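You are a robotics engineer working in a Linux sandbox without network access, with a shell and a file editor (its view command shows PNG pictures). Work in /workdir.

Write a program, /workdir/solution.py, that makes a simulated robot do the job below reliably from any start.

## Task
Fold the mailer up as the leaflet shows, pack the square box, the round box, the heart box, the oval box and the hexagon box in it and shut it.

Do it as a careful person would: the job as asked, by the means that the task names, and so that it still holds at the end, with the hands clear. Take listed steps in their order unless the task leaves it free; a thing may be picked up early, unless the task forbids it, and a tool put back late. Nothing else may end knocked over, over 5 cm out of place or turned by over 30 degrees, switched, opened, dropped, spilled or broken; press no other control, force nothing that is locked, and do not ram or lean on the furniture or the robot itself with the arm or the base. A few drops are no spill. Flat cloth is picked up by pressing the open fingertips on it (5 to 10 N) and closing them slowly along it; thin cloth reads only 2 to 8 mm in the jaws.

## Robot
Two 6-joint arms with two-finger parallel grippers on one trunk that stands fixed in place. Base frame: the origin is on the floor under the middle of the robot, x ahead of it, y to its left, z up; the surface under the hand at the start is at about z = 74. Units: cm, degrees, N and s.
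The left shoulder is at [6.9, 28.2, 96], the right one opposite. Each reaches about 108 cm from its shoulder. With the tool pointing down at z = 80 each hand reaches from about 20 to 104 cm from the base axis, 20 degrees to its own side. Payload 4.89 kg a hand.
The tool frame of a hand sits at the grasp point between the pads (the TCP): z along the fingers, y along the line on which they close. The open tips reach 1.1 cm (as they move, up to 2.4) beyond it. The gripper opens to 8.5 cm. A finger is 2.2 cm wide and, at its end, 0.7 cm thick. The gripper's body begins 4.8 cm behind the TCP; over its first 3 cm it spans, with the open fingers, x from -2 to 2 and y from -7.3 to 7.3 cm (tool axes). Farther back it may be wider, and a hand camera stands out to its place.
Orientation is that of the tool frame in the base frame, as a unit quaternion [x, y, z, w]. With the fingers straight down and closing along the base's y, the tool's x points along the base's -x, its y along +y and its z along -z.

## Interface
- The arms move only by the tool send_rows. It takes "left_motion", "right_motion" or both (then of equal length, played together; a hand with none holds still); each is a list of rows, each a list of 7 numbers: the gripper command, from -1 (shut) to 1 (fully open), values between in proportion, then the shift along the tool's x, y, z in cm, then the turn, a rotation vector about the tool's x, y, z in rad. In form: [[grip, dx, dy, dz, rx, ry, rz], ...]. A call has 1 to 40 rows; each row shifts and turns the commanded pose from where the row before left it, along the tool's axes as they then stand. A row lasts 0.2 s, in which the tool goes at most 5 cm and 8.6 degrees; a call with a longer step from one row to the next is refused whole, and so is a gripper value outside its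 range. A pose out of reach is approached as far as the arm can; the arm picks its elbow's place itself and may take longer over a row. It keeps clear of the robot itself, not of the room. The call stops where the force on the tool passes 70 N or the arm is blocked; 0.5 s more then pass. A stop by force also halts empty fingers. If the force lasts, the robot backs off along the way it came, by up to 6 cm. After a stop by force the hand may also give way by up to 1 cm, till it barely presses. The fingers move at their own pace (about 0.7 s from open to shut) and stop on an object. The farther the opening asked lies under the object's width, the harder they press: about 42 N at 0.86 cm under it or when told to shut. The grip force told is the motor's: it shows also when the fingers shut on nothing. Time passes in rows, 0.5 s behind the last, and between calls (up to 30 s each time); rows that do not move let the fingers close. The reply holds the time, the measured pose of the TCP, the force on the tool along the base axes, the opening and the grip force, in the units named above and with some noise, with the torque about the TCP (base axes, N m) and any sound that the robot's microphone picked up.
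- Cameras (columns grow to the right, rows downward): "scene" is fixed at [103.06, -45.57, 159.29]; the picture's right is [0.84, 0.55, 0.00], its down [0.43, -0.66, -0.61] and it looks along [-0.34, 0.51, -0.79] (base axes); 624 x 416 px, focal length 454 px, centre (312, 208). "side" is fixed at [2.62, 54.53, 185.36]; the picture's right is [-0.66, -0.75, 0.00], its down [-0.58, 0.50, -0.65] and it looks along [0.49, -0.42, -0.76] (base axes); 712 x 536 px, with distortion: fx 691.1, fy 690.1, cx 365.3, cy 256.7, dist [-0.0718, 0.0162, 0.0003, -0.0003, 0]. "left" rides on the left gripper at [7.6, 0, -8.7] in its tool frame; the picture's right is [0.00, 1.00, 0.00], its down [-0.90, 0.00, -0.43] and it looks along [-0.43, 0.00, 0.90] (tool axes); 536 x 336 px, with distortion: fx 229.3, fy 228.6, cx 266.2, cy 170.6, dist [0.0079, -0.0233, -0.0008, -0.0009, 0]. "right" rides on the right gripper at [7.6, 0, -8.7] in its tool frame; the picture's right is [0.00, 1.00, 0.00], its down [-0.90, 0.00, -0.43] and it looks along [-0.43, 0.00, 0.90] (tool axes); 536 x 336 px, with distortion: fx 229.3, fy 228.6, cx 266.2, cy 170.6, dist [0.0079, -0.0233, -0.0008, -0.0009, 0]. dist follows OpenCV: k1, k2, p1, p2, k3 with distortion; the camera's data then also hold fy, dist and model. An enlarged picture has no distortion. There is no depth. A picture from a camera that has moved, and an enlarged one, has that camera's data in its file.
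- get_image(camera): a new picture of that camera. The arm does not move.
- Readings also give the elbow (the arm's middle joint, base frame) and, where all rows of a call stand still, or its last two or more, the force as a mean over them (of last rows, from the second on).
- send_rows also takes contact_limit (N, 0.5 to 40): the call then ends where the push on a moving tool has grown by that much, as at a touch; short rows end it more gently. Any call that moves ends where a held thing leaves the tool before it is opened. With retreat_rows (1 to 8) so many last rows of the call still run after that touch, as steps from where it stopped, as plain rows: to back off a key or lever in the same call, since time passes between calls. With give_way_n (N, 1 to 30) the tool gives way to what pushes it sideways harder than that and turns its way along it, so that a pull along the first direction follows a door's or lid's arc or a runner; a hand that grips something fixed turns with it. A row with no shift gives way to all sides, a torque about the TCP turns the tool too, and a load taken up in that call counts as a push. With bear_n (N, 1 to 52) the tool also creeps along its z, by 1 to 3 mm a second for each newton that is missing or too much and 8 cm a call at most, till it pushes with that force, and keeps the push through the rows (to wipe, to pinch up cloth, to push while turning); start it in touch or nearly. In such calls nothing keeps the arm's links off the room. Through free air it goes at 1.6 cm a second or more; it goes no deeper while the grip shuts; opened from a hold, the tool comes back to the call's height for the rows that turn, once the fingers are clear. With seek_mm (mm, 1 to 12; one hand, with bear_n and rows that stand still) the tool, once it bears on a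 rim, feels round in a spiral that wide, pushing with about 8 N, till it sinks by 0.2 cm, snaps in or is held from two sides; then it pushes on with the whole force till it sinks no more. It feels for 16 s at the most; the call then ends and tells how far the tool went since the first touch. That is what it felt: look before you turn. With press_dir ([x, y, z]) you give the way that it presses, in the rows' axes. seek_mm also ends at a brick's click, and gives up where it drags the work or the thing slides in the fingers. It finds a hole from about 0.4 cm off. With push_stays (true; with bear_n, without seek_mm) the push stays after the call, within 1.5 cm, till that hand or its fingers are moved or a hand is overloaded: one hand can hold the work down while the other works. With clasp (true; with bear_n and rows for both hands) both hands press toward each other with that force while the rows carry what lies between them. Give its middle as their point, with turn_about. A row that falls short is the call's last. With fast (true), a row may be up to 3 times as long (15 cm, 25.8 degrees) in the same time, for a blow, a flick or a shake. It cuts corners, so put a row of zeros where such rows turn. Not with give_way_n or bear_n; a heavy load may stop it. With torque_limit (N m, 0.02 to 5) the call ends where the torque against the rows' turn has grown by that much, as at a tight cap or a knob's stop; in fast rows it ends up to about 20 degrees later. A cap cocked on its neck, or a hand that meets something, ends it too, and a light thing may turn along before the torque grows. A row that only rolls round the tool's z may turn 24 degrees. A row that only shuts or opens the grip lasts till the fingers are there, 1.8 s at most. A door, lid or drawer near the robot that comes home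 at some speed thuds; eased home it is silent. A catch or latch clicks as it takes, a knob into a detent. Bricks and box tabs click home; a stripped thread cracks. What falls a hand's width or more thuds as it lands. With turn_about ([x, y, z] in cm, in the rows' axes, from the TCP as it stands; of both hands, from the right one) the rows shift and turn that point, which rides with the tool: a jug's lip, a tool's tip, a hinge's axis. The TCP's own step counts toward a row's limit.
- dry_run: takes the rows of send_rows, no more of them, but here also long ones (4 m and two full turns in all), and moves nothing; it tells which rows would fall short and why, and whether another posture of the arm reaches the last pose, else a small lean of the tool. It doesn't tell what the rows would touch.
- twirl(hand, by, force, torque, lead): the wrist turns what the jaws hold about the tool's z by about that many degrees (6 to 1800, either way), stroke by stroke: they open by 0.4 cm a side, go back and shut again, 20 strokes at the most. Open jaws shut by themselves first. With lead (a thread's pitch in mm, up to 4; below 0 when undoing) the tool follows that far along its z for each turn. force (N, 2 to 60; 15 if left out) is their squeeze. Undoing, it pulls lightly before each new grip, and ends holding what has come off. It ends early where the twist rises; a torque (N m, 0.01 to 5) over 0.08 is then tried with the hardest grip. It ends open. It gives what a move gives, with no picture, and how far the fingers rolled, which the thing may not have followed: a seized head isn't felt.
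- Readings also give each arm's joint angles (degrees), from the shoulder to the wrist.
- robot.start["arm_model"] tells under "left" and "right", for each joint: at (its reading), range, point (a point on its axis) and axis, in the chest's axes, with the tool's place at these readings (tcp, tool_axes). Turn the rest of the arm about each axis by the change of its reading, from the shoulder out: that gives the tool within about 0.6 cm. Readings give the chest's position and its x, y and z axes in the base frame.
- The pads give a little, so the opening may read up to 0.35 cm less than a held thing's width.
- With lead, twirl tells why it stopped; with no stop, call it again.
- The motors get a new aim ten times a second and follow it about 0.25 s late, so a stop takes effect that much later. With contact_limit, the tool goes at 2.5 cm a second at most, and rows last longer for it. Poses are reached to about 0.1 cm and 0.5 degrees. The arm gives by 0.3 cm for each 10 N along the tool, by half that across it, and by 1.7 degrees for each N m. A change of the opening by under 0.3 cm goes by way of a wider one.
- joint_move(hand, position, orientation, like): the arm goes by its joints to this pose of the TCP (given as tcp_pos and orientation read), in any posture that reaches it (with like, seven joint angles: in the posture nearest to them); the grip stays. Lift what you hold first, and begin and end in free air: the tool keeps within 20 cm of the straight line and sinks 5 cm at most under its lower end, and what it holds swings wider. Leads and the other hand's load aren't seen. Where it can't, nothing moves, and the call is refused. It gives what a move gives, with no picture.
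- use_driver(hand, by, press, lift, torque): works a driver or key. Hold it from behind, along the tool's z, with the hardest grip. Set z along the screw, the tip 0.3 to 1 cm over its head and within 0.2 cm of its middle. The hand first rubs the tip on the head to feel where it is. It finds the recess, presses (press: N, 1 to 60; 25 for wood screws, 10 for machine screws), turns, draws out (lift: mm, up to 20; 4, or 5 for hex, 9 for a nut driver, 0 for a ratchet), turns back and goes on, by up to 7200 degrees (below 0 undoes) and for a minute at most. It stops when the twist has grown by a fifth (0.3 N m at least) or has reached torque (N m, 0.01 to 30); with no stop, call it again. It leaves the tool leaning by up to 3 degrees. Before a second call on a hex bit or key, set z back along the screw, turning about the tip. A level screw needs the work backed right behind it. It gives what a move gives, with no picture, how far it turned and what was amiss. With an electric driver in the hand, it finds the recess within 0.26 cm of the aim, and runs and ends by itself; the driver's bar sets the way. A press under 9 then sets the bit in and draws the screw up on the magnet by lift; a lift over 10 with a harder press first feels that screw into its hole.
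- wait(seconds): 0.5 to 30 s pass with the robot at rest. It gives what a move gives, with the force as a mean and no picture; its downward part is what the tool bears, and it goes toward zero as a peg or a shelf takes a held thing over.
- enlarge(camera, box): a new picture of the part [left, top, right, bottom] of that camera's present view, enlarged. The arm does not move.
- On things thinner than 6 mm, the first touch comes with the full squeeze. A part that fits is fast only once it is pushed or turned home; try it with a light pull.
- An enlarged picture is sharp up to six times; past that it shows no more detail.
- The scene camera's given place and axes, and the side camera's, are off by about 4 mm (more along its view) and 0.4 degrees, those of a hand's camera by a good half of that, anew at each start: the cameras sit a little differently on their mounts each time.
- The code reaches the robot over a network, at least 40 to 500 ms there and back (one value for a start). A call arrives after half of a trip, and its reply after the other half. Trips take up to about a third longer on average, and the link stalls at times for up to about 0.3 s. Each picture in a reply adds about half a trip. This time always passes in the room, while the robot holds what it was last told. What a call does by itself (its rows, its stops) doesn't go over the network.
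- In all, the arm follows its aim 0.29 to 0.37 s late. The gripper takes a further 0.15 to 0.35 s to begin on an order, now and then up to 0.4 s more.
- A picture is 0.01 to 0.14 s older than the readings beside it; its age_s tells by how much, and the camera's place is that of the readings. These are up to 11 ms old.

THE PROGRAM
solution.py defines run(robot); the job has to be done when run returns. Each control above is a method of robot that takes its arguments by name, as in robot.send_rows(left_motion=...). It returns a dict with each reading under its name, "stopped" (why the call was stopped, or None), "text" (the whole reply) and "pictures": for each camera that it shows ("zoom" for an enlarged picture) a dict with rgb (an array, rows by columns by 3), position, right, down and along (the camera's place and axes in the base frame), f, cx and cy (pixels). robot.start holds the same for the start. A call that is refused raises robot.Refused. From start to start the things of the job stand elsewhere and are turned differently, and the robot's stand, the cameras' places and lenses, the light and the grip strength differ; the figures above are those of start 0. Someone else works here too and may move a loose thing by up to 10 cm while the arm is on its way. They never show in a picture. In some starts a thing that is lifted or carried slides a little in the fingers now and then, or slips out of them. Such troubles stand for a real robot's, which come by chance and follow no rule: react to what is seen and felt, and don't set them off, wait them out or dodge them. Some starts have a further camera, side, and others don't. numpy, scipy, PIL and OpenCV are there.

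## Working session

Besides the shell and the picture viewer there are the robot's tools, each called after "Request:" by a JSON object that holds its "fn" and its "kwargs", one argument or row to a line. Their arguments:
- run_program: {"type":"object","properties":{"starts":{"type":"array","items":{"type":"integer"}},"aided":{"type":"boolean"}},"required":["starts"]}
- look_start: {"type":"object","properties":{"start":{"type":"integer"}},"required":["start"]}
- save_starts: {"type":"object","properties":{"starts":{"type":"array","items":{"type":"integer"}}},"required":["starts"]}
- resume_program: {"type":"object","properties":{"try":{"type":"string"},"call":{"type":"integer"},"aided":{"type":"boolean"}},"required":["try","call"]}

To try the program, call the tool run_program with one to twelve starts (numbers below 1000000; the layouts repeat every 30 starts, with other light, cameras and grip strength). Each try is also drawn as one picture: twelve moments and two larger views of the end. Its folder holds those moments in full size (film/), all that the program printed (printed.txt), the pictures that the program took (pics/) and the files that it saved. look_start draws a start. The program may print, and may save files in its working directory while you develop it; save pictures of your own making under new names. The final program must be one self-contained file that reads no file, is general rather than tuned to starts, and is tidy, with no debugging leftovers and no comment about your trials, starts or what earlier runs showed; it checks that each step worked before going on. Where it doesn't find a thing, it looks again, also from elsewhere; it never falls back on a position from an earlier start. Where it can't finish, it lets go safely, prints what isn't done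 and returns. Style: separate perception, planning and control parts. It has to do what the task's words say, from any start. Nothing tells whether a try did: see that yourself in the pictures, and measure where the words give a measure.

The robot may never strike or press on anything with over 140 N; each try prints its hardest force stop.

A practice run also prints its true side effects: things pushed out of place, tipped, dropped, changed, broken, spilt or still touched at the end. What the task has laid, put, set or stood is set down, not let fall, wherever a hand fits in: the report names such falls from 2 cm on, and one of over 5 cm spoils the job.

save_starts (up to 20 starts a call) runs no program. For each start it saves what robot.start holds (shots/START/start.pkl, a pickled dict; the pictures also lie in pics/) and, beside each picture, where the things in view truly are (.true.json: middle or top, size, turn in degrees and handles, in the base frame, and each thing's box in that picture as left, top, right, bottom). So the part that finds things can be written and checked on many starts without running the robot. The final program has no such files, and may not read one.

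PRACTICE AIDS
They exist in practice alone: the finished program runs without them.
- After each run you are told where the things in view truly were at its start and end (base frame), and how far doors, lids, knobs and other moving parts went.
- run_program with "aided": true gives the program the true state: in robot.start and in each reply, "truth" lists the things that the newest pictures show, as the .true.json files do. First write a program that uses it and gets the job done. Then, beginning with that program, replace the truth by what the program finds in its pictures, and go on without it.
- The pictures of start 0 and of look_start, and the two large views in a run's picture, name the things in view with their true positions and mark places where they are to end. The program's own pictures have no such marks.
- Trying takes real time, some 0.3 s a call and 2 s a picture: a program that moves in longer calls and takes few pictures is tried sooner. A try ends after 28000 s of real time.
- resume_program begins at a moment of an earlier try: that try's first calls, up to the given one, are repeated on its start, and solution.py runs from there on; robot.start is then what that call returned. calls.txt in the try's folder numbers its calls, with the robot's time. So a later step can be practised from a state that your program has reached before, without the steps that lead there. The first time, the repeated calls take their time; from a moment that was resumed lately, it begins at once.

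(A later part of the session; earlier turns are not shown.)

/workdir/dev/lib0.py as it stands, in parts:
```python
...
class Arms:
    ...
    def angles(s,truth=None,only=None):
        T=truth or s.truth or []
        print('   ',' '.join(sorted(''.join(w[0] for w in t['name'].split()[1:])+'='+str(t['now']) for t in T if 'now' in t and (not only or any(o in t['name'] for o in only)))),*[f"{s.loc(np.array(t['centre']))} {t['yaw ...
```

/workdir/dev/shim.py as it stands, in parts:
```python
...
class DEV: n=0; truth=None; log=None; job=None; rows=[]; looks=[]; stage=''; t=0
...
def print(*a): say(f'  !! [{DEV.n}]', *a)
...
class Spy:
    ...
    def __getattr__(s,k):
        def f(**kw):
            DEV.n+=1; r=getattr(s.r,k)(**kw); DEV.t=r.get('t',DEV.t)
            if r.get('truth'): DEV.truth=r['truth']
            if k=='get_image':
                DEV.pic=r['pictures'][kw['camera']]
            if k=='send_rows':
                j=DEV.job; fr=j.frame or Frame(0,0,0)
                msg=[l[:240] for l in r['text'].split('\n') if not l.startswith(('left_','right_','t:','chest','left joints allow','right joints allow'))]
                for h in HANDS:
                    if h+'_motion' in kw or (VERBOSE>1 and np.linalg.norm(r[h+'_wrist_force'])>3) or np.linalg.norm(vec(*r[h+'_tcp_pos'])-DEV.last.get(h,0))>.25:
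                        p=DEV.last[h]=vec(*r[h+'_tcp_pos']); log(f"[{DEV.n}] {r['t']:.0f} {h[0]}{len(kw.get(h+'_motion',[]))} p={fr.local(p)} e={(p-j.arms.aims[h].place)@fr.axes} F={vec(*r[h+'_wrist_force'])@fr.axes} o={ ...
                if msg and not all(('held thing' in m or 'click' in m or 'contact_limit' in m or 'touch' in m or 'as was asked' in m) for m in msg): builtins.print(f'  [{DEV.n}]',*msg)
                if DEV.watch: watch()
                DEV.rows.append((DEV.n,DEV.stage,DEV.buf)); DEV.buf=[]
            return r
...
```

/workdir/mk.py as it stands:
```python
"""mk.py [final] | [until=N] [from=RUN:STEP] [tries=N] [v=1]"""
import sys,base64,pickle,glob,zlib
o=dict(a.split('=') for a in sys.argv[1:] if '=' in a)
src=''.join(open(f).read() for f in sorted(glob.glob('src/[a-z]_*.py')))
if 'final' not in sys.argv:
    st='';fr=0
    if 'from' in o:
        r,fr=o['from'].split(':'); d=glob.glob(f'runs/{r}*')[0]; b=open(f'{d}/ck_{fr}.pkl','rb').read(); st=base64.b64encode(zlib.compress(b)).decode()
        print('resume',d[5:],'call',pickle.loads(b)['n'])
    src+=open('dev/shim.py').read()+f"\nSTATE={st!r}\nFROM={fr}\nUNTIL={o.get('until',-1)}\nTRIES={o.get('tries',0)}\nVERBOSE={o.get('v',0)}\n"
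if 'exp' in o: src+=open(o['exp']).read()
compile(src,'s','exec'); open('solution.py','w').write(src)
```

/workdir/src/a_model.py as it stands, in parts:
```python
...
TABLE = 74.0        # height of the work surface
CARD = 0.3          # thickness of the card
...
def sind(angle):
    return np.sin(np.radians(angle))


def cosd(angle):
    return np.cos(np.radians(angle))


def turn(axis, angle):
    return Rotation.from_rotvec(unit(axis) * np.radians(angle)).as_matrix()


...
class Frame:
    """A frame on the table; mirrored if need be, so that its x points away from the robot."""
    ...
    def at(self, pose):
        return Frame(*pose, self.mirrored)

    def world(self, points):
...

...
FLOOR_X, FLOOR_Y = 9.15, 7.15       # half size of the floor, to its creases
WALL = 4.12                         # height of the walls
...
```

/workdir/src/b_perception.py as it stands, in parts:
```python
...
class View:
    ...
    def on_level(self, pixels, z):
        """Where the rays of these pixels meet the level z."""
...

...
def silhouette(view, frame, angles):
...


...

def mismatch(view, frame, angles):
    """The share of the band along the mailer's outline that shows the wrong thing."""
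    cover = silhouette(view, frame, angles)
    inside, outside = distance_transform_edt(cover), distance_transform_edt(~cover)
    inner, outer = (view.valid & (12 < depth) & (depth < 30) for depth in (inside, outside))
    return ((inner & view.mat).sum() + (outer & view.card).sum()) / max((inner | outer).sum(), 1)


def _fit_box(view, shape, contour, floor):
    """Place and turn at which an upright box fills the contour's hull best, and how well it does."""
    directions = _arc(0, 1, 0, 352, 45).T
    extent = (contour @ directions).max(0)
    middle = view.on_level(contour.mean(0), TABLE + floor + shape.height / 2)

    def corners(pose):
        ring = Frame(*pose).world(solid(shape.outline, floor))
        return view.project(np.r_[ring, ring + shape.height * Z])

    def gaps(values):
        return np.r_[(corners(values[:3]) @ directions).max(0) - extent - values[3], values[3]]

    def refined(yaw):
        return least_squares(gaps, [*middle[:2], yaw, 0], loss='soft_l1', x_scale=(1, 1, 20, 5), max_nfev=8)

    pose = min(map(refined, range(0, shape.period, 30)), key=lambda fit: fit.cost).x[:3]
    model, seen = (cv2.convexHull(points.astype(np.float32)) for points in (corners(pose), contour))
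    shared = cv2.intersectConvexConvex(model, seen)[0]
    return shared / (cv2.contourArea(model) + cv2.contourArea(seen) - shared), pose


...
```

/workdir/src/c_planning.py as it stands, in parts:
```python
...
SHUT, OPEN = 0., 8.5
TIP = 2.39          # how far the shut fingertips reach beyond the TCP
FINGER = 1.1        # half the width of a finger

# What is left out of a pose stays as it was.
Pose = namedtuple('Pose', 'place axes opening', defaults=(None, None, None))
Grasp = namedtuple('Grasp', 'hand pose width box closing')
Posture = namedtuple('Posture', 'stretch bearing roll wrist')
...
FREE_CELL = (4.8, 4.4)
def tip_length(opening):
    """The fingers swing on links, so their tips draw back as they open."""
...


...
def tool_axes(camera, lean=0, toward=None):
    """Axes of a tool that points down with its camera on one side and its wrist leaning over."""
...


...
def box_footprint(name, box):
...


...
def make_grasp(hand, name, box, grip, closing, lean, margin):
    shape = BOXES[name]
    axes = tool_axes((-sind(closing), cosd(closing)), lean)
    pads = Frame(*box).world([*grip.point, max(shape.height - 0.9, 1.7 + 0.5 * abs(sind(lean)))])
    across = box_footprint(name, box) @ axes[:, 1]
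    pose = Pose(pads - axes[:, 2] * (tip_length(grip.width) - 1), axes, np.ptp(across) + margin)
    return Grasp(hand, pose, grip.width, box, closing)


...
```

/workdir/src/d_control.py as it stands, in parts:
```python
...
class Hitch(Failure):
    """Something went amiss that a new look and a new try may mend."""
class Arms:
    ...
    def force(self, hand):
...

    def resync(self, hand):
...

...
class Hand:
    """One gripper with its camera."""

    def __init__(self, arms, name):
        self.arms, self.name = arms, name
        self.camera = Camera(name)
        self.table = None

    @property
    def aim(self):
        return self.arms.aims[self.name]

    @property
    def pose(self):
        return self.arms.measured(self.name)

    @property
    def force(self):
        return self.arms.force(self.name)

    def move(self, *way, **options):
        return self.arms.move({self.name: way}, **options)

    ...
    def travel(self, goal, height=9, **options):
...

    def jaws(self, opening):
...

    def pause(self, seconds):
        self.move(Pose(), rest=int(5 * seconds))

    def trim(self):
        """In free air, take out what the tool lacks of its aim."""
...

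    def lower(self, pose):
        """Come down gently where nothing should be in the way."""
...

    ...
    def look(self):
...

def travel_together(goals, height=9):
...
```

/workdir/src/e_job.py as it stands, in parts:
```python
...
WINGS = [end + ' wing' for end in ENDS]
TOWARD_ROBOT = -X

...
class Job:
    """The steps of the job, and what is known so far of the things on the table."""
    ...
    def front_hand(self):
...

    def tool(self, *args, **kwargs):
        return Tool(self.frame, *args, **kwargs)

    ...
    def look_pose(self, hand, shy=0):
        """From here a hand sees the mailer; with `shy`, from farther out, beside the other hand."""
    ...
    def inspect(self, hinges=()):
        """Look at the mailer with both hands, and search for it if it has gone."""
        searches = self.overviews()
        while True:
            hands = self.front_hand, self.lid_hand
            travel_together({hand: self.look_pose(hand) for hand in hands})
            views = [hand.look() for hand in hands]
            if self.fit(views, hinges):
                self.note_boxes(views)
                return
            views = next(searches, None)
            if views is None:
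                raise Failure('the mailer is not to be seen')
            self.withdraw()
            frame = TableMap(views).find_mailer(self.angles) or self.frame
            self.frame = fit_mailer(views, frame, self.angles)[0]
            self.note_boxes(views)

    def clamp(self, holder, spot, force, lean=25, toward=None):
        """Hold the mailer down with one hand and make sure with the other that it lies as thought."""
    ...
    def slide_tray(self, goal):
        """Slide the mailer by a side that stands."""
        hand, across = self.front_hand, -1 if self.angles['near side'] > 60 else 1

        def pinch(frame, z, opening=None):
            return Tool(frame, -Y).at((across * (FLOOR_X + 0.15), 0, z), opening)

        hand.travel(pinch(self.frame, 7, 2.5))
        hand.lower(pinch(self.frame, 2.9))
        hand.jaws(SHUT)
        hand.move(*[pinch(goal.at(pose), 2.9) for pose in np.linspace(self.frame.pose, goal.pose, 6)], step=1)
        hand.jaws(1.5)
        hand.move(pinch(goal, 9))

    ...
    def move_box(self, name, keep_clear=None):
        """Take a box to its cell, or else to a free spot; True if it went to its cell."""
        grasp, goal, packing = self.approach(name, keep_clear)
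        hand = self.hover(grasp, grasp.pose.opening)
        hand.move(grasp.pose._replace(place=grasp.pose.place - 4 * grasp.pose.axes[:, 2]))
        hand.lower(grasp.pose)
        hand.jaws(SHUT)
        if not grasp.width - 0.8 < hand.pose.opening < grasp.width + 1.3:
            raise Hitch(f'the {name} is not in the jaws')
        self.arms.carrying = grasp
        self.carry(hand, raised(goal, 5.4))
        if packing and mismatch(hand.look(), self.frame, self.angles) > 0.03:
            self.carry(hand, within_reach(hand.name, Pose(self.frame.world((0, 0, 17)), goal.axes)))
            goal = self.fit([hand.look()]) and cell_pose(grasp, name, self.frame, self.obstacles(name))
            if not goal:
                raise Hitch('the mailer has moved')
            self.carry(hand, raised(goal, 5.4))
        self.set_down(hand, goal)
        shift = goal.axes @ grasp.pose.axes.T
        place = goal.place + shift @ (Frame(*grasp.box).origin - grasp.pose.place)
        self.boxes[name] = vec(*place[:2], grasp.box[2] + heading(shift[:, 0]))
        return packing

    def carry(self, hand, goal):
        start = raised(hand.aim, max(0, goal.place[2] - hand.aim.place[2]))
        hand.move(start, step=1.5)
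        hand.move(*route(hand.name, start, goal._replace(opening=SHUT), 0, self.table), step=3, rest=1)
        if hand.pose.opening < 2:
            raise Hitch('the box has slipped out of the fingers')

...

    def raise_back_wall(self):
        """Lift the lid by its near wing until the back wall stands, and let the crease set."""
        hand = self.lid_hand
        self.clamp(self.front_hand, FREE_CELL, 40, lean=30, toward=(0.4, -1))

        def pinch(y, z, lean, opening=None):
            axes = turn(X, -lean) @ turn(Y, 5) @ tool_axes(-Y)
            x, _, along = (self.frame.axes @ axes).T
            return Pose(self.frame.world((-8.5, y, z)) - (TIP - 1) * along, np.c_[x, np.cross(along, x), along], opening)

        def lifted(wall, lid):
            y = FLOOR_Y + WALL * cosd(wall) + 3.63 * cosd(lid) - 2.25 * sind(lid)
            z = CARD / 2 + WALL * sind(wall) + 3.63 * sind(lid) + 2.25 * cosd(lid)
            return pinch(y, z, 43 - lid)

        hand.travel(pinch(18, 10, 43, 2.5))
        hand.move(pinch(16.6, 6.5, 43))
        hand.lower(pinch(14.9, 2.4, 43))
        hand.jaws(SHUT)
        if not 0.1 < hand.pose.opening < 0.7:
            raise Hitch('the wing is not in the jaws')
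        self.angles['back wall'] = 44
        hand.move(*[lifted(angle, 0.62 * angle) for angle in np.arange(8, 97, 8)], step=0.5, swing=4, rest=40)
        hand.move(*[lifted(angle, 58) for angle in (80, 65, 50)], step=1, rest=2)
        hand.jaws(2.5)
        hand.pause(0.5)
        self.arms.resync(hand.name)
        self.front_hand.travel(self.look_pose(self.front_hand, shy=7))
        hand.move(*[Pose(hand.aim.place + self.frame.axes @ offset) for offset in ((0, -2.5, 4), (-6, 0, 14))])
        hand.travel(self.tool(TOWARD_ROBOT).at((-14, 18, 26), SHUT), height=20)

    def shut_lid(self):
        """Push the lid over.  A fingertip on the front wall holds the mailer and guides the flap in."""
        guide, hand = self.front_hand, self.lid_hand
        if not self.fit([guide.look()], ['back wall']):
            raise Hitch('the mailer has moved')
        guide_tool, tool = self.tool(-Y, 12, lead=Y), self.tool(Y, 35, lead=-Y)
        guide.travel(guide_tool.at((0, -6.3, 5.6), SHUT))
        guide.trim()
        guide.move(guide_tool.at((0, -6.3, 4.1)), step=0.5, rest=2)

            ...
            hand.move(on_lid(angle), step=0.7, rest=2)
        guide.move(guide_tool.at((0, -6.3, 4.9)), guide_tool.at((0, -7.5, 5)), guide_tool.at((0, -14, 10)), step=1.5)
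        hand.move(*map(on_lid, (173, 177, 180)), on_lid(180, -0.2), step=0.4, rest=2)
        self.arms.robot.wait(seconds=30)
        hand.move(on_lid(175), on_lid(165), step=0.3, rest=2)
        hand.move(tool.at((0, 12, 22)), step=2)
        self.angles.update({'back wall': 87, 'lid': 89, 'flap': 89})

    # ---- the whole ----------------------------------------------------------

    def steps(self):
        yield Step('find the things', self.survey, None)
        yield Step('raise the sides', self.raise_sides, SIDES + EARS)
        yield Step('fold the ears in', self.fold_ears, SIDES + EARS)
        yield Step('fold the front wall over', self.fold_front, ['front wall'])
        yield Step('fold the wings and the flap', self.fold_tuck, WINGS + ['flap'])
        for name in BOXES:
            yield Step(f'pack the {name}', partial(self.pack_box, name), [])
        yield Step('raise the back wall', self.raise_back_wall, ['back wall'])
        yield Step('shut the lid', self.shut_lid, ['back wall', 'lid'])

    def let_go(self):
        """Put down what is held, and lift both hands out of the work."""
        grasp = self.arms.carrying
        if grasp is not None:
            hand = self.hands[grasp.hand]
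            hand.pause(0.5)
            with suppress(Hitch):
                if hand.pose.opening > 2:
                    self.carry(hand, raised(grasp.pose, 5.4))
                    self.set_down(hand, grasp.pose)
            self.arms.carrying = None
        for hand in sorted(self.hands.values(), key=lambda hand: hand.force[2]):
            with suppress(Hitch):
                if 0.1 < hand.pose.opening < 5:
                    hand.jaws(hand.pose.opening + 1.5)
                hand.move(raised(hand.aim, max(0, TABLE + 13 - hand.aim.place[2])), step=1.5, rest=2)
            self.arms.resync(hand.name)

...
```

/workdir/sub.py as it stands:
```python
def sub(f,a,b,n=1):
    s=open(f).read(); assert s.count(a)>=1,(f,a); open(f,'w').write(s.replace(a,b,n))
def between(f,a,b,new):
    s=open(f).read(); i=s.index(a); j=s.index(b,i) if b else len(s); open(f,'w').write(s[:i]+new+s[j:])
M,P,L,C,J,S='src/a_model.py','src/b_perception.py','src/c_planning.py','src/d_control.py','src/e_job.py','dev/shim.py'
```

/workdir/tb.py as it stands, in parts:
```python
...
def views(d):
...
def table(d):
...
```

View /workdir/pics/m2.png

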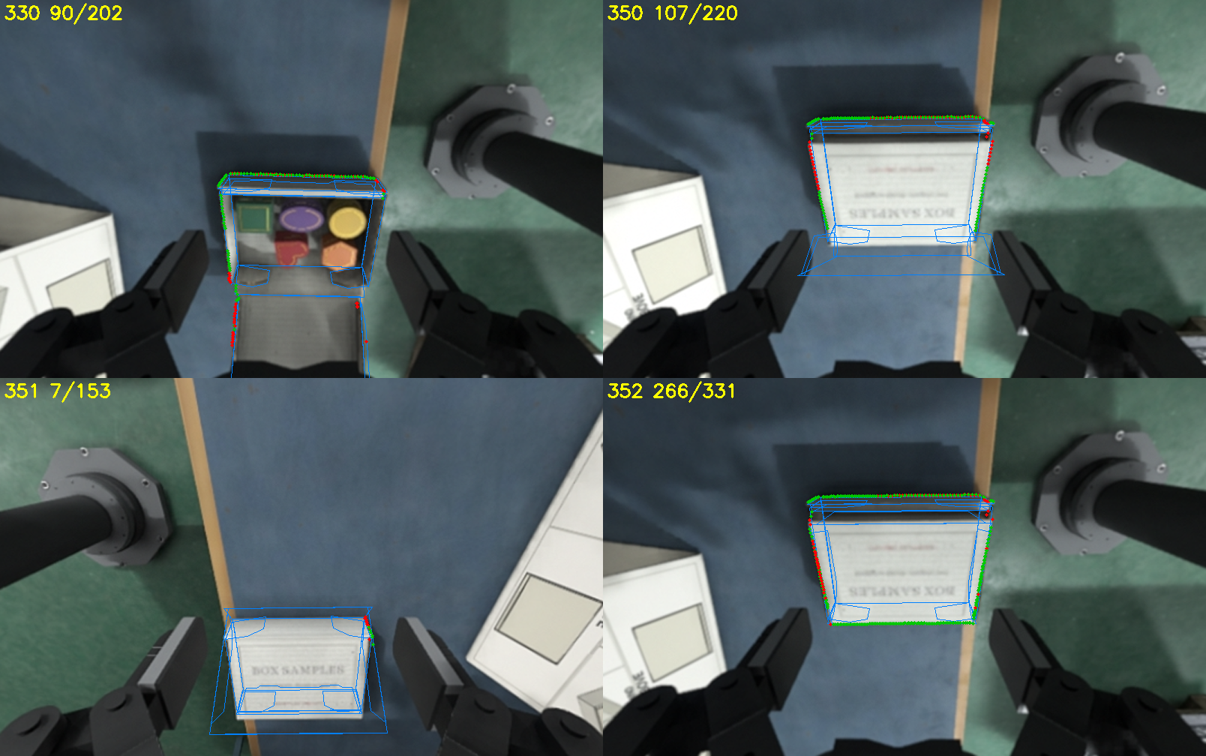

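```bash
cd /workdir; cat tb.py | head -20; grep -B1 "MISMATCH 0.0[3-9]\|MISMATCH 0.[1-9]" runs/05[0-2]_*/log.txt | grep -v "^--" | cut -c1-120 | head -20
```

```text
import pickle,glob,sys,time
exec(''.join(open(f).read() for f in('src/a_model.py','src/b_perception.py')))
np.set_printoptions(precision=2,suppress=True,linewidth=200)
def views(d):
    D=pickle.load(open(d+'/dev.pkl','rb')); out=[]
    for L in D['looks']:
        c=Camera(L['hand']); c.gain=L['gain']; c.mount=[x for x in D['looks'] if x['hand']==L['hand']][-1]['mount'].copy(); p=dict(L['pic']); p['rgb']=cv2.imdecode(np.frombuffer(p['rgb'],np.uint8),1)
        v=View(c,p,L['open']); v.L=L; v.n=L['n']; v.rgb=p['rgb']; v.T={t['name']:t for t in L['truth'] or []}; out.append(v)
    return out
def table(d):
    st=pickle.load(open(sorted(glob.glob(d+'/ck_[1-9]*.pkl'))[0],'rb'))['table']; t=TableMap.__new__(TableMap); t.top=st['top']; t.edge=st['edge']; t.leaflet_distance=t.distance(st['leaflet']); t.xy=np.stack(np.indices(t.SIZE),-1)*t.CELL+t.CORNER; return t
if __name__=='__main__':
  R={}
  for d in sys.argv[1:]:
    tm=table(d)
    for v in views(d):
        for b in BOXES:
            t=time.time(); s,p=find_box(v,b,tm)
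            if s>.45:
                if b not in v.T: print('ghost?',d,v.n,b,round(s,2),p); continue
runs/052_start0/log.txt-[255] 624 r21 p=[0.59 2.63 8.45] e=[-0.01 -0.07 -0.14] F=[-0.2  0.5 -0.3] o=4.28
runs/052_start0/log.txt:   MISMATCH 0.083
runs/052_start13/log.txt-[268] 641 r15 p=[0.73 2.71 8.66] e=[0.13 0.01 0.07] F=[-0.4 -0.2  0. ] o=4.28
runs/052_start13/log.txt:   MISMATCH 0.081
runs/052_start3/log.txt-[267] 709 r13 p=[0.77 2.72 8.49] e=[ 0.17  0.02 -0.1 ] F=[-1.6  -0.19 -0.3 ] o=4.32
runs/052_start3/log.txt:   MISMATCH 0.115
runs/052_start5/log.txt-[254] 628 r19 p=[0.6  3.73 8.59] e=[-0.    0.03 -0.  ] F=[ 0.09 -0.6   0.4 ] o=4.2
runs/052_start5/log.txt:   MISMATCH 0.086
```

```bash
cd /workdir; cat > tmp1.py <<'E'
from tb import *
ims=[]
for d,ns in (('runs/052_start0',(256,)),('runs/052_start3',(268,)),('runs/052_start5',(255,290))):
  for v in views(d):
    if v.n in ns:
        fr=Frame(*v.L['frame'][0],v.L['frame'][1]); a=v.L['angles']
        cover=silhouette(v,fr,a); i,o=distance_transform_edt(cover),distance_transform_edt(~cover)
        inner,outer=(v.valid&(12<x)&(x<30) for x in(i,o)); im=v.rgb[...,::-1].copy(); im[inner&v.mat]=(0,0,255); im[outer&v.card]=(0,255,0); im[(i>0)&(i<2)]=(255,0,0); ims.append(im); print((inner&v.mat).sum(),(outer&v.card).sum(),(inner|outer).sum())
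cv2.imwrite('pics/m.png',np.vstack([np.hstack(ims[:2]),np.hstack(ims[2:4])]))
E
python3 tmp1.py
```

```text
0 1348 16169
18 1835 16151
0 1380 16045
0 19 13509
```

View /workdir/pics/m.png

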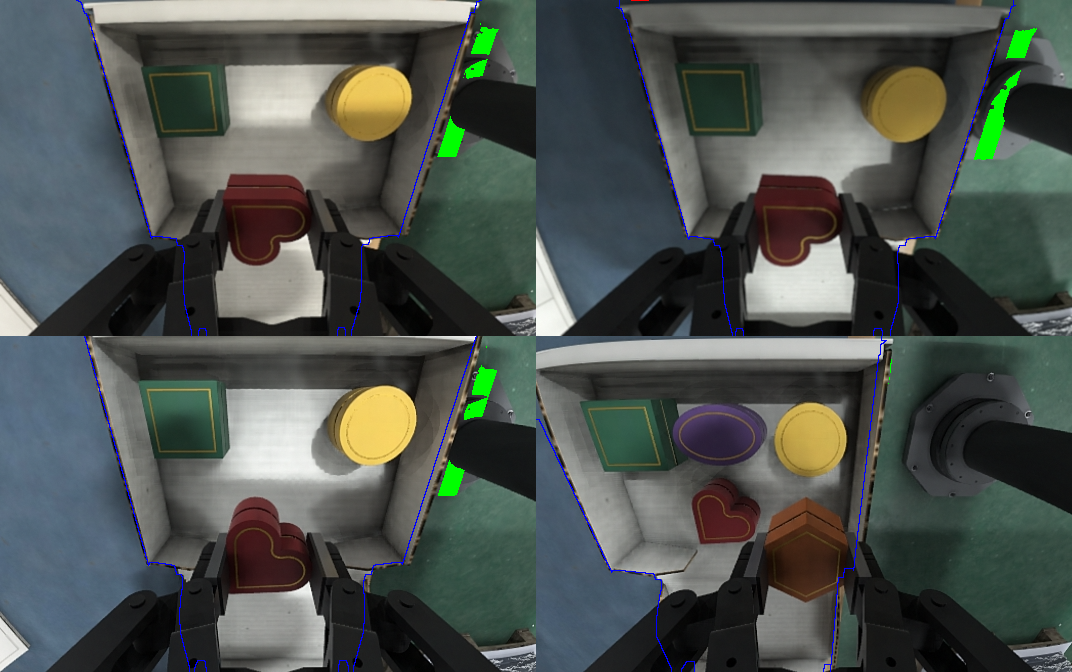

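```bash
cd /workdir; cat > tmp1.py <<'E'
from sub import *
between(P,'def mismatch(','def _fit_box','''def mismatch(view, frame, angles, table):
    """The share of the band along the mailer's outline that shows the wrong thing."""
    cover = silhouette(view, frame, angles)
    inside, outside = distance_transform_edt(cover), distance_transform_edt(~cover)
    inner, outer = (view.valid & (12 < depth) & (depth < 30) for depth in (inside, outside))
    outer &= view.on_level(np.dstack(np.indices(cover.shape)[::-1]), TABLE)[..., 0] > table.edge
    return ((inner & view.mat).sum() + (outer & view.card).sum()) / max((inner | outer).sum(), 1)


''')
sub(J,'mismatch(hand.look(), self.frame, self.angles) > 0.03','mismatch(hand.look(), self.frame, self.angles, self.table) > 0.03')
# gentle grip
sub(L,"FINGER = 1.1        # half the width of a finger\n","FINGER = 1.1        # half the width of a finger\nSQUEEZE = 0.5       # the jaws are told this much less than a box's width; a full grip may crush it\n")
sub(C,'''    def move(self, *way, **options):''','''    @property
    def holding(self):
        return self.pose.opening - self.aim.opening > SQUEEZE / 3

    def move(self, *way, **options):''')
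sub(C,'''    def pause(self, seconds):''','''    def grip(self, widest, narrowest):
        """Close in steps on a box, which may turn in the jaws as they do."""
        while widest > narrowest:
            self.jaws(widest - SQUEEZE)
            widest = self.pose.opening
            if widest - self.aim.opening > 0.65 * SQUEEZE:
                return True
        return False

    def pause(self, seconds):''')
sub(L,"Grasp = namedtuple('Grasp', 'hand pose width box closing')","Grasp = namedtuple('Grasp', 'hand pose width span box closing')")
sub(L,'''    across = box_footprint(name, box) @ axes[:, 1]
    pose = Pose(pads - axes[:, 2] * (tip_length(grip.width) - 1), axes, np.ptp(across) + margin)
    return Grasp(hand, pose, grip.width, box, closing)''','''    span = np.ptp(box_footprint(name, box) @ axes[:, 1])
    pose = Pose(pads - axes[:, 2] * (tip_length(grip.width) - 1), axes, span + margin)
    return Grasp(hand, pose, grip.width, span, box, closing)''')
sub(J,'''        hand.jaws(SHUT)
        if not grasp.width - 0.8 < hand.pose.opening < grasp.width + 1.3:
''','''        if not hand.grip(grasp.span, grasp.width - 0.8):
''')
sub(J,'''goal._replace(opening=SHUT), 0, self.table), step=3, rest=1)
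        if hand.pose.opening < 2:''','''goal._replace(opening=None), 0, self.table), step=3, rest=1)
        if not hand.holding:''')
sub(J,'''                if hand.pose.opening > 2:
                    self.carry''','''                if hand.holding:
                    self.carry''')
sub(J,"                if 0.1 < hand.pose.opening < 5:","                if 0.1 < hand.pose.opening < 6:")
# headroom
sub(J,'''    def tool(self, *args''','''    @property
    def headroom(self):
        """The height at which fingertips pass over the mailer."""
        return 21 if self.angles.get('back wall', 0) > 15 else 9

    def tool(self, *args''')
sub(J,"travel_together({hand: self.look_pose(hand) for hand in hands})","travel_together({hand: self.look_pose(hand) for hand in hands}, self.headroom)")
between(J,'    def raise_back_wall','    # ---- the whole','''    def raise_back_wall(self):
        """Lift the lid by its near wing until the back wall stands, and let the crease set."""
        if self.angles.get('back wall', 0) > 30:
            return
        hand = self.lid_hand
        self.clamp(self.front_hand, FREE_CELL, 40, lean=30, toward=(0.4, -1))

        def pinch(wall, lid, back=0, up=0):
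            y = FLOOR_Y + WALL * cosd(wall) + 3.63 * cosd(lid) - 2.25 * sind(lid)
            z = CARD / 2 + WALL * sind(wall) + 3.63 * sind(lid) + 2.25 * cosd(lid)
            x, _, along = (self.frame.axes @ turn(X, lid - 43) @ turn(Y, 5) @ tool_axes(-Y)).T
            place = self.frame.world((-8.5, y + back, z + up)) - (TIP - 1) * along
            return Pose(place, np.c_[x, np.cross(along, x), along])

        now = self.angles.get('back wall', 0)
        hand.travel(pinch(now, now, 3.1, 7.6)._replace(opening=2.5))
        hand.move(pinch(now, now, 1.7, 4.1))
        hand.lower(pinch(now, now))
        hand.jaws(SHUT)
        if not 0.1 < hand.pose.opening < 0.7:
            raise Hitch('the wing is not in the jaws')
        self.angles['back wall'] = 44
        hand.move(*[pinch(*angles) for angles in np.linspace((now, now), (96, 60), 13)[1:]],
                  step=0.5, swing=4, rest=40)
        hand.move(*[pinch(angle, 58) for angle in (80, 65, 50)], step=1, rest=2)
        hand.jaws(2.5)
        hand.pause(0.5)
        self.arms.resync(hand.name)
        self.front_hand.travel(self.look_pose(self.front_hand, shy=7))
        hand.move(*[Pose(hand.aim.place + self.frame.axes @ offset) for offset in ((0, -2.5, 4), (-6, 0, 14))])
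        hand.travel(self.tool(TOWARD_ROBOT).at((-14, 18, 26), SHUT), height=20)
        self.inspect(COVER)
        if self.angles['back wall'] <= 30:
            raise Hitch('the back wall does not stay up')

    def guide_flap(self, y):
        """Set a fingertip on the front wall, its edge at y.  It holds the mailer and leads the flap."""
        guide, tool = self.front_hand, self.tool(-Y, 12, lead=Y)
        guide.move(tool.at((0, y, 5)), step=0.4, rest=1)
        guide.move(tool.at((0, y, 4.1)), step=0.5, rest=2)

    def shut_lid(self):
        """Push the lid over, tuck its flap in behind the front wall and press until the creases have set."""
        guide, hand = self.front_hand, self.lid_hand
        guide_tool, tool = self.tool(-Y, 12, lead=Y), self.tool(Y, 35, lead=-Y)

        def behind(foot, r, angle, gap=0.15):
            point = (0, FLOOR_Y + r * cosd(angle) + gap * sind(angle), foot + r * sind(angle) - gap * cosd(angle))
            return tool.at(point, SHUT)

        def on_wall(angle, r=9.5):
            return behind(CARD / 2, WALL + r, angle)

        def on_lid(angle, gap=0.15):
            return behind(CARD / 2 + WALL, 9.5, angle, gap)

        def push(*angles):
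            for angle in angles:
                hand.move(on_lid(angle), step=0.7, rest=2)
                if hand.force[2] > 20:
                    hand.move(*map(on_lid, np.linspace(angle, 115, 8)), tool.at((0, 12, 22)), step=1)
                    raise Hitch('the lid jams')

        guide.travel(guide_tool.at((0, -6.8, 5.6), SHUT))
        guide.trim()
        self.guide_flap(-6.8)
        hand.travel(tool.at((0, 27, 22), SHUT), height=20)
        hand.move(on_wall(25, 13), rest=2)
        hand.move(on_wall(36, 12.5), on_wall(50, 11.5), *map(on_wall, (65, 78, 90)),
                  *map(on_lid, range(98, 151, 8)), step=1, rest=2)
        push(154, 159)
        guide.move(guide_tool.at((0, -6.8, 5)), step=0.5)
        self.guide_flap(-5.8)
        push(164, 167, 170)
        guide.move(guide_tool.at((0, -6.2, 4.9)), guide_tool.at((0, -7.5, 5)), guide_tool.at((0, -14, 10)), step=1.5)
        push(173, 176, 178)
        hand.move(on_lid(180, -0.2), step=0.4, rest=2)
        self.arms.robot.wait(seconds=30)
        hand.move(on_lid(175), on_lid(165), step=0.3, rest=2)
        hand.move(tool.at((0, 12, 22)), step=2)
        self.angles.update({'back wall': 88, 'lid': 90, 'flap': 88})
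        self.inspect(COVER)
        if self.angles['back wall'] + self.angles['lid'] < 174:
            raise Hitch('the lid does not stay shut')

''')
sub(J,"TOWARD_ROBOT = -X","COVER = ['back wall', 'lid']\nTOWARD_ROBOT = -X")
sub(J,"self.raise_back_wall, ['back wall'])","self.raise_back_wall, COVER)")
sub(J,"self.shut_lid, ['back wall', 'lid'])","self.shut_lid, COVER)")
sub(S,"'chest','left joints allow'","'chest','stops so far','left joints allow'")
sub(S,"o={r[h+'_opening']}\"","o={r[h+'_opening']}/{r[h+'_gripper_force']:.0f}\"")
E
python3 tmp1.py; cat > dev/x3.py <<'E'
EXP=1
_sl=Job.shut_lid
def sl(s): DEV.watch=['l','lf','bw']; _sl(s); DEV.watch=None
Job.shut_lid=sl
E
python3 mk.py exp=dev/x3.py
```

```text
(no output)
```

Request:
{"fn": "run_program", "kwargs": {
  "starts": [13,5,1,2],
  "aided": true
}}

```text
start 13: the program ran to its end; ended at 862 s after 384 calls; force stops 0; side effects: none; picture: runs/053_start13/film.png
truly, at the start (base frame, cm): mailer middle [79.0, 5.8, 74.1], turned -172.0 degrees; square box middle [73.1, -29.5, 75.5], turned -125.0 degrees; mailer inside top [79.0, 5.6, 74.3], turned -172.0 degrees; round box middle [73.4, 32.4, 75.5], turned -131.0 degrees; heart box middle [108.9, -18.6, 75.3], turned 116.0 degrees; oval box middle [99.7, 27.6, 75.4], turned -62.0 degrees; hexagon box middle [81.9, -32.9, 75.5], turned -91.0 degrees; mailer right front ear middle [66.7, 13.6, 74.1], turned to -0.0 degrees (shut 90.0, open 0.0); mailer right side middle [67.9, 4.3, 74.1], turned to 0.0 degrees (shut 90.0, open 0.0); mailer right lid wing middle [71.3, -13.6, 74.1], turned to 0.0 degrees (shut 90.0, open 0.0); mailer lid flap middle [82.4, -20.2, 74.1], turned to 0.0 degrees (shut 90.0, open 0.0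); mailer inner wall middle [77.2, 19.6, 74.1], turned to 0.0 degrees (shut 90.0, open 0.0); mailer wall top middle [77.5, 17.3, 74.1], turned to -0.0 degrees (shut 90.0, open 0.0); mailer front wall middle [77.8, 14.9, 74.1], turned to -0.0 degrees (shut 90.0, open 0.0); mailer right back ear middle [69.1, -4.8, 74.1], turned to 0.0 degrees (shut 90.0, open 0.0); mailer lid middle [81.4, -12.0, 74.1], turned to 0.0 degrees (shut 90.0, open 0.0)
truly, at the end (base frame, cm): mailer inside top [73.2, 9.2, 74.3], turned -179.0 degrees; mailer wall top middle [73.1, 16.2, 78.3], turned to 89.9 degrees (shut 90.0, open 0.0); mailer front wall middle [73.1, 16.6, 76.2], turned to 89.3 degrees (shut 90.0, open 0.0); mailer lid flap middle [73.1, 15.4, 76.9], turned to 87.1 degrees (shut 90.0, open 0.0); mailer right lid wing middle [64.6, 8.8, 76.8], turned to 94.4 degrees (shut 90.0, open 0.0); mailer right side middle [64.0, 9.3, 76.2], turned to 89.4 degrees (shut 90.0, open 0.0); mailer lid middle [73.2, 8.7, 78.4], turned to 92.0 degrees (shut 90.0, open 0.0)
truly, parts that move: mailer right front ear turns from 90 (shut) to 0 (open) degrees: -0 at the start, -58.9 to 141 on the way, 89.5 at the end; mailer right side turns from 90 (shut) to 0 (open) degrees: 0 at the start, -1.6 to 154.4 on the way, 89.4 at the end; mailer right lid wing turns from 90 (shut) to 0 (open) degrees: 0 at the start, -0.6 to 170.8 on the way, 94.4 at the end; mailer lid flap turns from 90 (shut) to 0 (open) degrees: 0 at the start, -0.1 to 138.7 on the way, 87.1 at the end; mailer inner wall turns from 90 (shut) to 0 (open) degrees: 0 at the start, -0.2 to 110.4 on the way, 89.1 at the end; mailer wall top turns from 90 (shut) to 0 (open) degrees: -0 at the start, -0 to 97.6 on the way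, 89.9 at the end; mailer front wall turns from 90 (shut) to 0 (open) degrees: -0 at the start, -0.1 to 90 on the way, 89.3 at the end; mailer right back ear turns from 90 (shut) to 0 (open) degrees: 0 at the start, -58.8 to 138.4 on the way, 90 at the end
11 shut the lid: call 383 t=854 bw=87 fw=89 l=92 lf=87 ls=89 rlw=94 rs=89 wt=90
cpu 48 t 861.5

start 5: the program ran to its end; ended at 886 s after 390 calls; force stops 0; side effects: none; picture: runs/053_start5/film.png
truly, at the start (base frame, cm): mailer middle [73.7, -2.5, 74.1], turned 0.0 degrees; square box middle [66.2, -36.5, 75.5], turned -59.0 degrees; mailer inside top [73.7, -2.3, 74.3], turned 0.0 degrees; round box middle [92.2, 17.1, 75.5], turned 73.0 degrees; heart box middle [89.2, -29.6, 75.3], turned 21.0 degrees; oval box middle [83.8, 35.6, 75.4], turned -90.0 degrees; hexagon box middle [74.8, -29.4, 75.5], turned 115.0 degrees; mailer left lid wing middle [63.5, 15.7, 74.1], turned to 0.0 degrees (shut 90.0, open 0.0); mailer lid flap middle [73.7, 23.7, 74.1], turned to 0.0 degrees (shut 90.0, open 0.0); mailer lid middle [73.7, 15.5, 74.1], turned to 0.0 degrees (shut 90.0, open 0.0); mailer left back ear middle [62.5, 6.7, 74.1], turned to 0.0 degrees (shut 90.0, open 0.0); mailer inner wall middle [73.7, -16.4, 74.1], turned to 0.0 degrees (shut 90.0, open 0.0); mailer wall top middle [73.7, -14.1, 74.1], turned to -0.0 degrees (shut 90.0, open 0.0); mailer back wall middle [73.7, 6.8, 74.1], turned to -0.0 degrees (shut 90.0, open 0.0); mailer front wall middle [73.7, -11.7, 74.1], turned to -0.0 degrees (shut 90.0, open 0.0); mailer left front ear middle [62.5, -11.8, 74.1], turned to -0.0 degrees (shut 90.0, open 0.0)
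truly, at the end (base frame, cm): mailer middle [68.6, -9.6, 74.1], turned -1.0 degrees; mailer inside top [68.6, -9.5, 74.3], turned -1.0 degrees; mailer wall top middle [68.5, -16.5, 78.3], turned to 88.5 degrees (shut 90.0, open 0.0); mailer front wall middle [68.5, -16.8, 76.2], turned to 89.3 degrees (shut 90.0, open 0.0); mailer inner wall middle [68.5, -16.1, 76.3], turned to 90.5 degrees (shut 90.0, open 0.0); mailer lid flap middle [68.5, -15.7, 76.6], turned to 86.1 degrees (shut 90.0, open 0.0); mailer lid middle [68.6, -8.9, 78.2], turned to 93.2 degrees (shut 90.0, open 0.0); mailer left side middle [59.4, -9.5, 76.2], turned to 89.4 degrees (shut 90.0, open 0.0); mailer left lid wing middle [60.0, -9.1, 76.7], turned to 93.3 degrees (shut 90.0, open 0.0); mailer right lid wing middle [77.2, -9.3, 76.7], turned to 94.8 degrees (shut 90.0, open 0.0); mailer right side middle [77.8, -9.8, 76.2], turned to 89.4 degrees (shut 90.0, open 0.0)
truly, parts that move: mailer left lid wing turns from 90 (shut) to 0 (open) degrees: 0 at the start, -0.8 to 160.2 on the way, 93.3 at the end; mailer lid flap turns from 90 (shut) to 0 (open) degrees: 0 at the start, -0.1 to 127.9 on the way, 86.1 at the end; mailer lid turns from 90 (shut) to 0 (open) degrees: 0 at the start, -26.7 to 93.2 on the way, 93.2 at the end; mailer left back ear turns from 90 (shut) to 0 (open) degrees: 0 at the start, -59.9 to 137.7 on the way, 84.6 at the end; mailer inner wall turns from 90 (shut) to 0 (open) degrees: 0 at the start, -0.2 to 108.1 on the way, 90.5 at the end; mailer wall top turns from 90 (shut) to 0 (open) degrees: -0 at the start, -0 to 98.1 on the way, 88.5 at the end; mailer back wall turns from 90 (shut) to 0 (open) degrees: -0 at the start, -0.2 to 90.6 on the way, 86.9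 at the end; mailer front wall turns from 90 (shut) to 0 (open) degrees: -0 at the start, -0.1 to 90.3 on the way, 89.3 at the end
11 shut the lid: call 389 t=878 bw=87 fw=89 iw=90 l=93 lf=86 ls=89 rlw=95 rs=89 wt=88 dM=[-0.04  0.06] -0.3
cpu 49 t 886.1

start 1: the program ran to its end; ended at 879 s after 408 calls; force stops 0; side effects: none; picture: runs/053_start1/film.png
truly, at the start (base frame, cm): mailer middle [79.4, -7.8, 74.1], turned 4.0 degrees; square box middle [74.8, -32.1, 75.5], turned -169.0 degrees; mailer inside top [79.4, -7.6, 74.3], turned 4.0 degrees; round box middle [70.9, 29.6, 75.5], turned -121.0 degrees; heart box middle [83.0, -31.3, 75.3], turned -104.0 degrees; oval box middle [85.6, 34.2, 75.4], turned -20.0 degrees; hexagon box middle [96.2, -26.0, 75.5], turned -71.0 degrees; mailer left lid wing middle [67.8, 9.6, 74.1], turned to 0.0 degrees (shut 90.0, open 0.0); mailer lid flap middle [77.4, 18.3, 74.1], turned to 0.0 degrees (shut 90.0, open 0.0); mailer left back ear middle [67.5, 0.5, 74.1], turned to 0.0 degrees (shut 90.0, open 0.0); mailer lid middle [78.0, 10.1, 74.1], turned to 0.0 degrees (shut 90.0, open 0.0); mailer back wall middle [78.7, 1.4, 74.1], turned to -0.0 degrees (shut 90.0, open 0.0); mailer left side middle [68.2, -8.7, 74.1], turned to 0.0 degrees (shut 90.0, open 0.0); mailer left front ear middle [69.0, -18.0, 74.1], turned to -0.0 degrees (shut 90.0, open 0.0); mailer right lid wing middle [88.2, 11.2, 74.1], turned to 0.0 degrees (shut 90.0, open 0.0); mailer right back ear middle [89.8, 2.2, 74.1], turned to 0.0 degrees (shut 90.0, open 0.0)
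truly, at the end (base frame, cm): mailer middle [74.0, -9.6, 74.1], turned -1.0 degrees; square box middle [79.8, -12.1, 75.8], turned 180.0 degrees; mailer inside top [74.0, -9.4, 74.3], turned -1.0 degrees; round box middle [68.3, -12.1, 75.8], turned -125.0 degrees; oval box middle [74.2, -12.3, 75.7], turned 0.0 degrees; mailer wall top middle [74.0, -16.5, 78.3], turned to 88.1 degrees (shut 90.0, open 0.0); mailer front wall middle [74.0, -16.8, 76.2], turned to 89.3 degrees (shut 90.0, open 0.0); mailer inner wall middle [74.0, -16.1, 76.3], turned to 90.9 degrees (shut 90.0, open 0.0); mailer left side middle [64.9, -9.5, 76.2], turned to 89.6 degrees (shut 90.0, open 0.0); mailer left lid wing middle [65.5, -9.0, 76.4], turned to 94.4 degrees (shut 90.0, open 0.0); mailer lid middle [74.0, -8.9, 78.0], turned to 95.3 degrees (shut 90.0, open 0.0)
truly, parts that move: mailer left lid wing turns from 90 (shut) to 0 (open) degrees: 0 at the start, -0.1 to 167.8 on the way, 94.4 at the end; mailer lid flap turns from 90 (shut) to 0 (open) degrees: 0 at the start, 0 to 129.3 on the way, 84.2 at the end; mailer left back ear turns from 90 (shut) to 0 (open) degrees: 0 at the start, -69.2 to 135.7 on the way, 84.4 at the end; mailer lid turns from 90 (shut) to 0 (open) degrees: 0 at the start, -25.7 to 95.3 on the way, 95.3 at the end; mailer back wall turns from 90 (shut) to 0 (open) degrees: -0 at the start, -0.2 to 90.6 on the way, 87.1 at the end; mailer left side turns from 90 (shut) to 0 (open) degrees: 0 at the start, 0 to 157.6 on the way, 89.6 at the end; mailer left front ear turns from 90 (shut) to 0 (open) degrees: -0 at the start, -68.2 to 140.5 on the way, 89.5 at the end; mailer right lid wing turns from 90 (shut) to 0 (open) degrees: 0 at the start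, 0 to 165.9 on the way, 99 at the end
  !! [229] pack the round box: stopped in row 8 (left hand): the held thing left the tool; the commanded pose is now the measured one
  !! [274] pack the oval box: the oval box is not in the jaws
11 shut the lid: call 407 t=872 bw=87 fw=89 iw=91 l=95 lf=84 ls=90 rs=90 wt=88 dM=[-0.34  0.05] -0.9
cpu 52 t 879.1

start 2: the program ran to its end; ended at 912 s after 388 calls; force stops 0; side effects: none; picture: runs/053_start2/film.png
truly, at the start (base frame, cm): mailer middle [79.1, -6.0, 74.1], turned -24.0 degrees; square box middle [90.9, -22.8, 75.5], turned 162.0 degrees; mailer inside top [79.2, -5.9, 74.3], turned -24.0 degrees; round box middle [74.3, 33.1, 75.5], turned 17.0 degrees; heart box middle [68.3, -26.3, 75.3], turned 118.0 degrees; oval box middle [97.3, 25.5, 75.4], turned -146.0 degrees; hexagon box middle [71.4, -35.8, 75.5], turned -49.0 degrees; mailer left front ear middle [65.1, -10.0, 74.1], turned to -0.0 degrees (shut 90.0, open 0.0); mailer left lid wing middle [77.2, 14.8, 74.1], turned to 0.0 degrees (shut 90.0, open 0.0); mailer left back ear middle [72.7, 6.9, 74.1], turned to 0.0 degrees (shut 90.0, open 0.0); mailer inner wall middle [73.4, -18.8, 74.1], turned to 0.0 degrees (shut 90.0, open 0.0); mailer wall top middle [74.4, -16.6, 74.1], turned to -0.0 degrees (shut 90.0, open 0.0); mailer left side middle [68.9, -1.4, 74.1], turned to 0.0 degrees (shut 90.0, open 0.0); mailer front wall middle [75.4, -14.4, 74.1], turned to -0.0 degrees (shut 90.0, open 0.0); mailer lid middle [86.4, 10.3, 74.1], turned to 0.0 degrees (shut 90.0, open 0.0); mailer back wall middle [82.9, 2.4, 74.1], turned to -0.0 degrees (shut 90.0, open 0.0)
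truly, at the end (base frame, cm): mailer middle [68.5, -9.2, 74.1], turned -1.0 degrees; square box middle [74.0, -11.7, 75.8], turned 179.0 degrees; mailer inside top [68.5, -9.0, 74.3], turned -1.0 degrees; round box middle [63.0, -11.3, 75.8], turned 16.0 degrees; heart box middle [69.1, -4.9, 75.6], turned -136.0 degrees; oval box middle [68.4, -11.7, 75.7], turned -177.0 degrees; hexagon box middle [63.7, -6.1, 75.8], turned 29.0 degrees; mailer lid flap middle [68.7, 10.1, 87.3], turned to 75.5 degrees (shut 90.0, open 0.0); mailer left lid wing middle [60.1, 5.2, 82.7], turned to 93.8 degrees (shut 90.0, open 0.0); mailer lid middle [68.7, 6.0, 81.4], turned to -0.2 degrees (shut 90.0, open 0.0); mailer right lid wing middle [77.2, 5.0, 82.7], turned to 98.4 degrees (shut 90.0, open 0.0); mailer back wall middle [68.6, -0.5, 75.5], turned to 42.4 degrees (shut 90.0, open 0.0); mailer left back ear middle [61.7, -2.0, 76.2], turned to 84.4 degrees (shut 90.0, open 0.0); mailer right back ear middle [75.5, -2.2, 76.2], turned to 84.4 degrees (shut 90.0, open 0.0); mailer left side middle [59.3, -9.1, 76.2], turned to 88.8 degrees (shut 90.0, open 0.0); mailer right side middle [77.7, -9.3, 76.2], turned to 88.8 degrees (shut 90.0, open 0.0)
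truly, parts that move: mailer left front ear turns from 90 (shut) to 0 (open) degrees: -0 at the start, -52.8 to 142.8 on the way, 89.5 at the end; mailer left lid wing turns from 90 (shut) to 0 (open) degrees: 0 at the start, -0.2 to 162.4 on the way, 93.8 at the end; mailer left back ear turns from 90 (shut) to 0 (open) degrees: 0 at the start, -52.7 to 139.3 on the way, 84.4 at the end; mailer inner wall turns from 90 (shut) to 0 (open) degrees: 0 at the start, -0.1 to 108.7 on the way, 92.2 at the end; mailer wall top turns from 90 (shut) to 0 (open) degrees: -0 at the start, -0 to 98.3 on the way, 86.8 at the end; mailer left side turns from 90 (shut) to 0 (open) degrees: 0 at the start, -0.4 to 152.6 on the way, 88.8 at the end; mailer front wall turns from 90 (shut) to 0 (open) degrees: -0 at the start, -0 to 90.7 on the way, 89.3 at the end; mailer lid turns from 90 (shut) to 0 (open) degrees: 0 at the start, -27.4 to 11.8 on the way, -0.2 at the end
  !! [288] pack the oval box: the mailer has moved
FAILED in raise the back wall call 388 Failure('the mailer is not to be seen')
cpu 66 t 911.8
```

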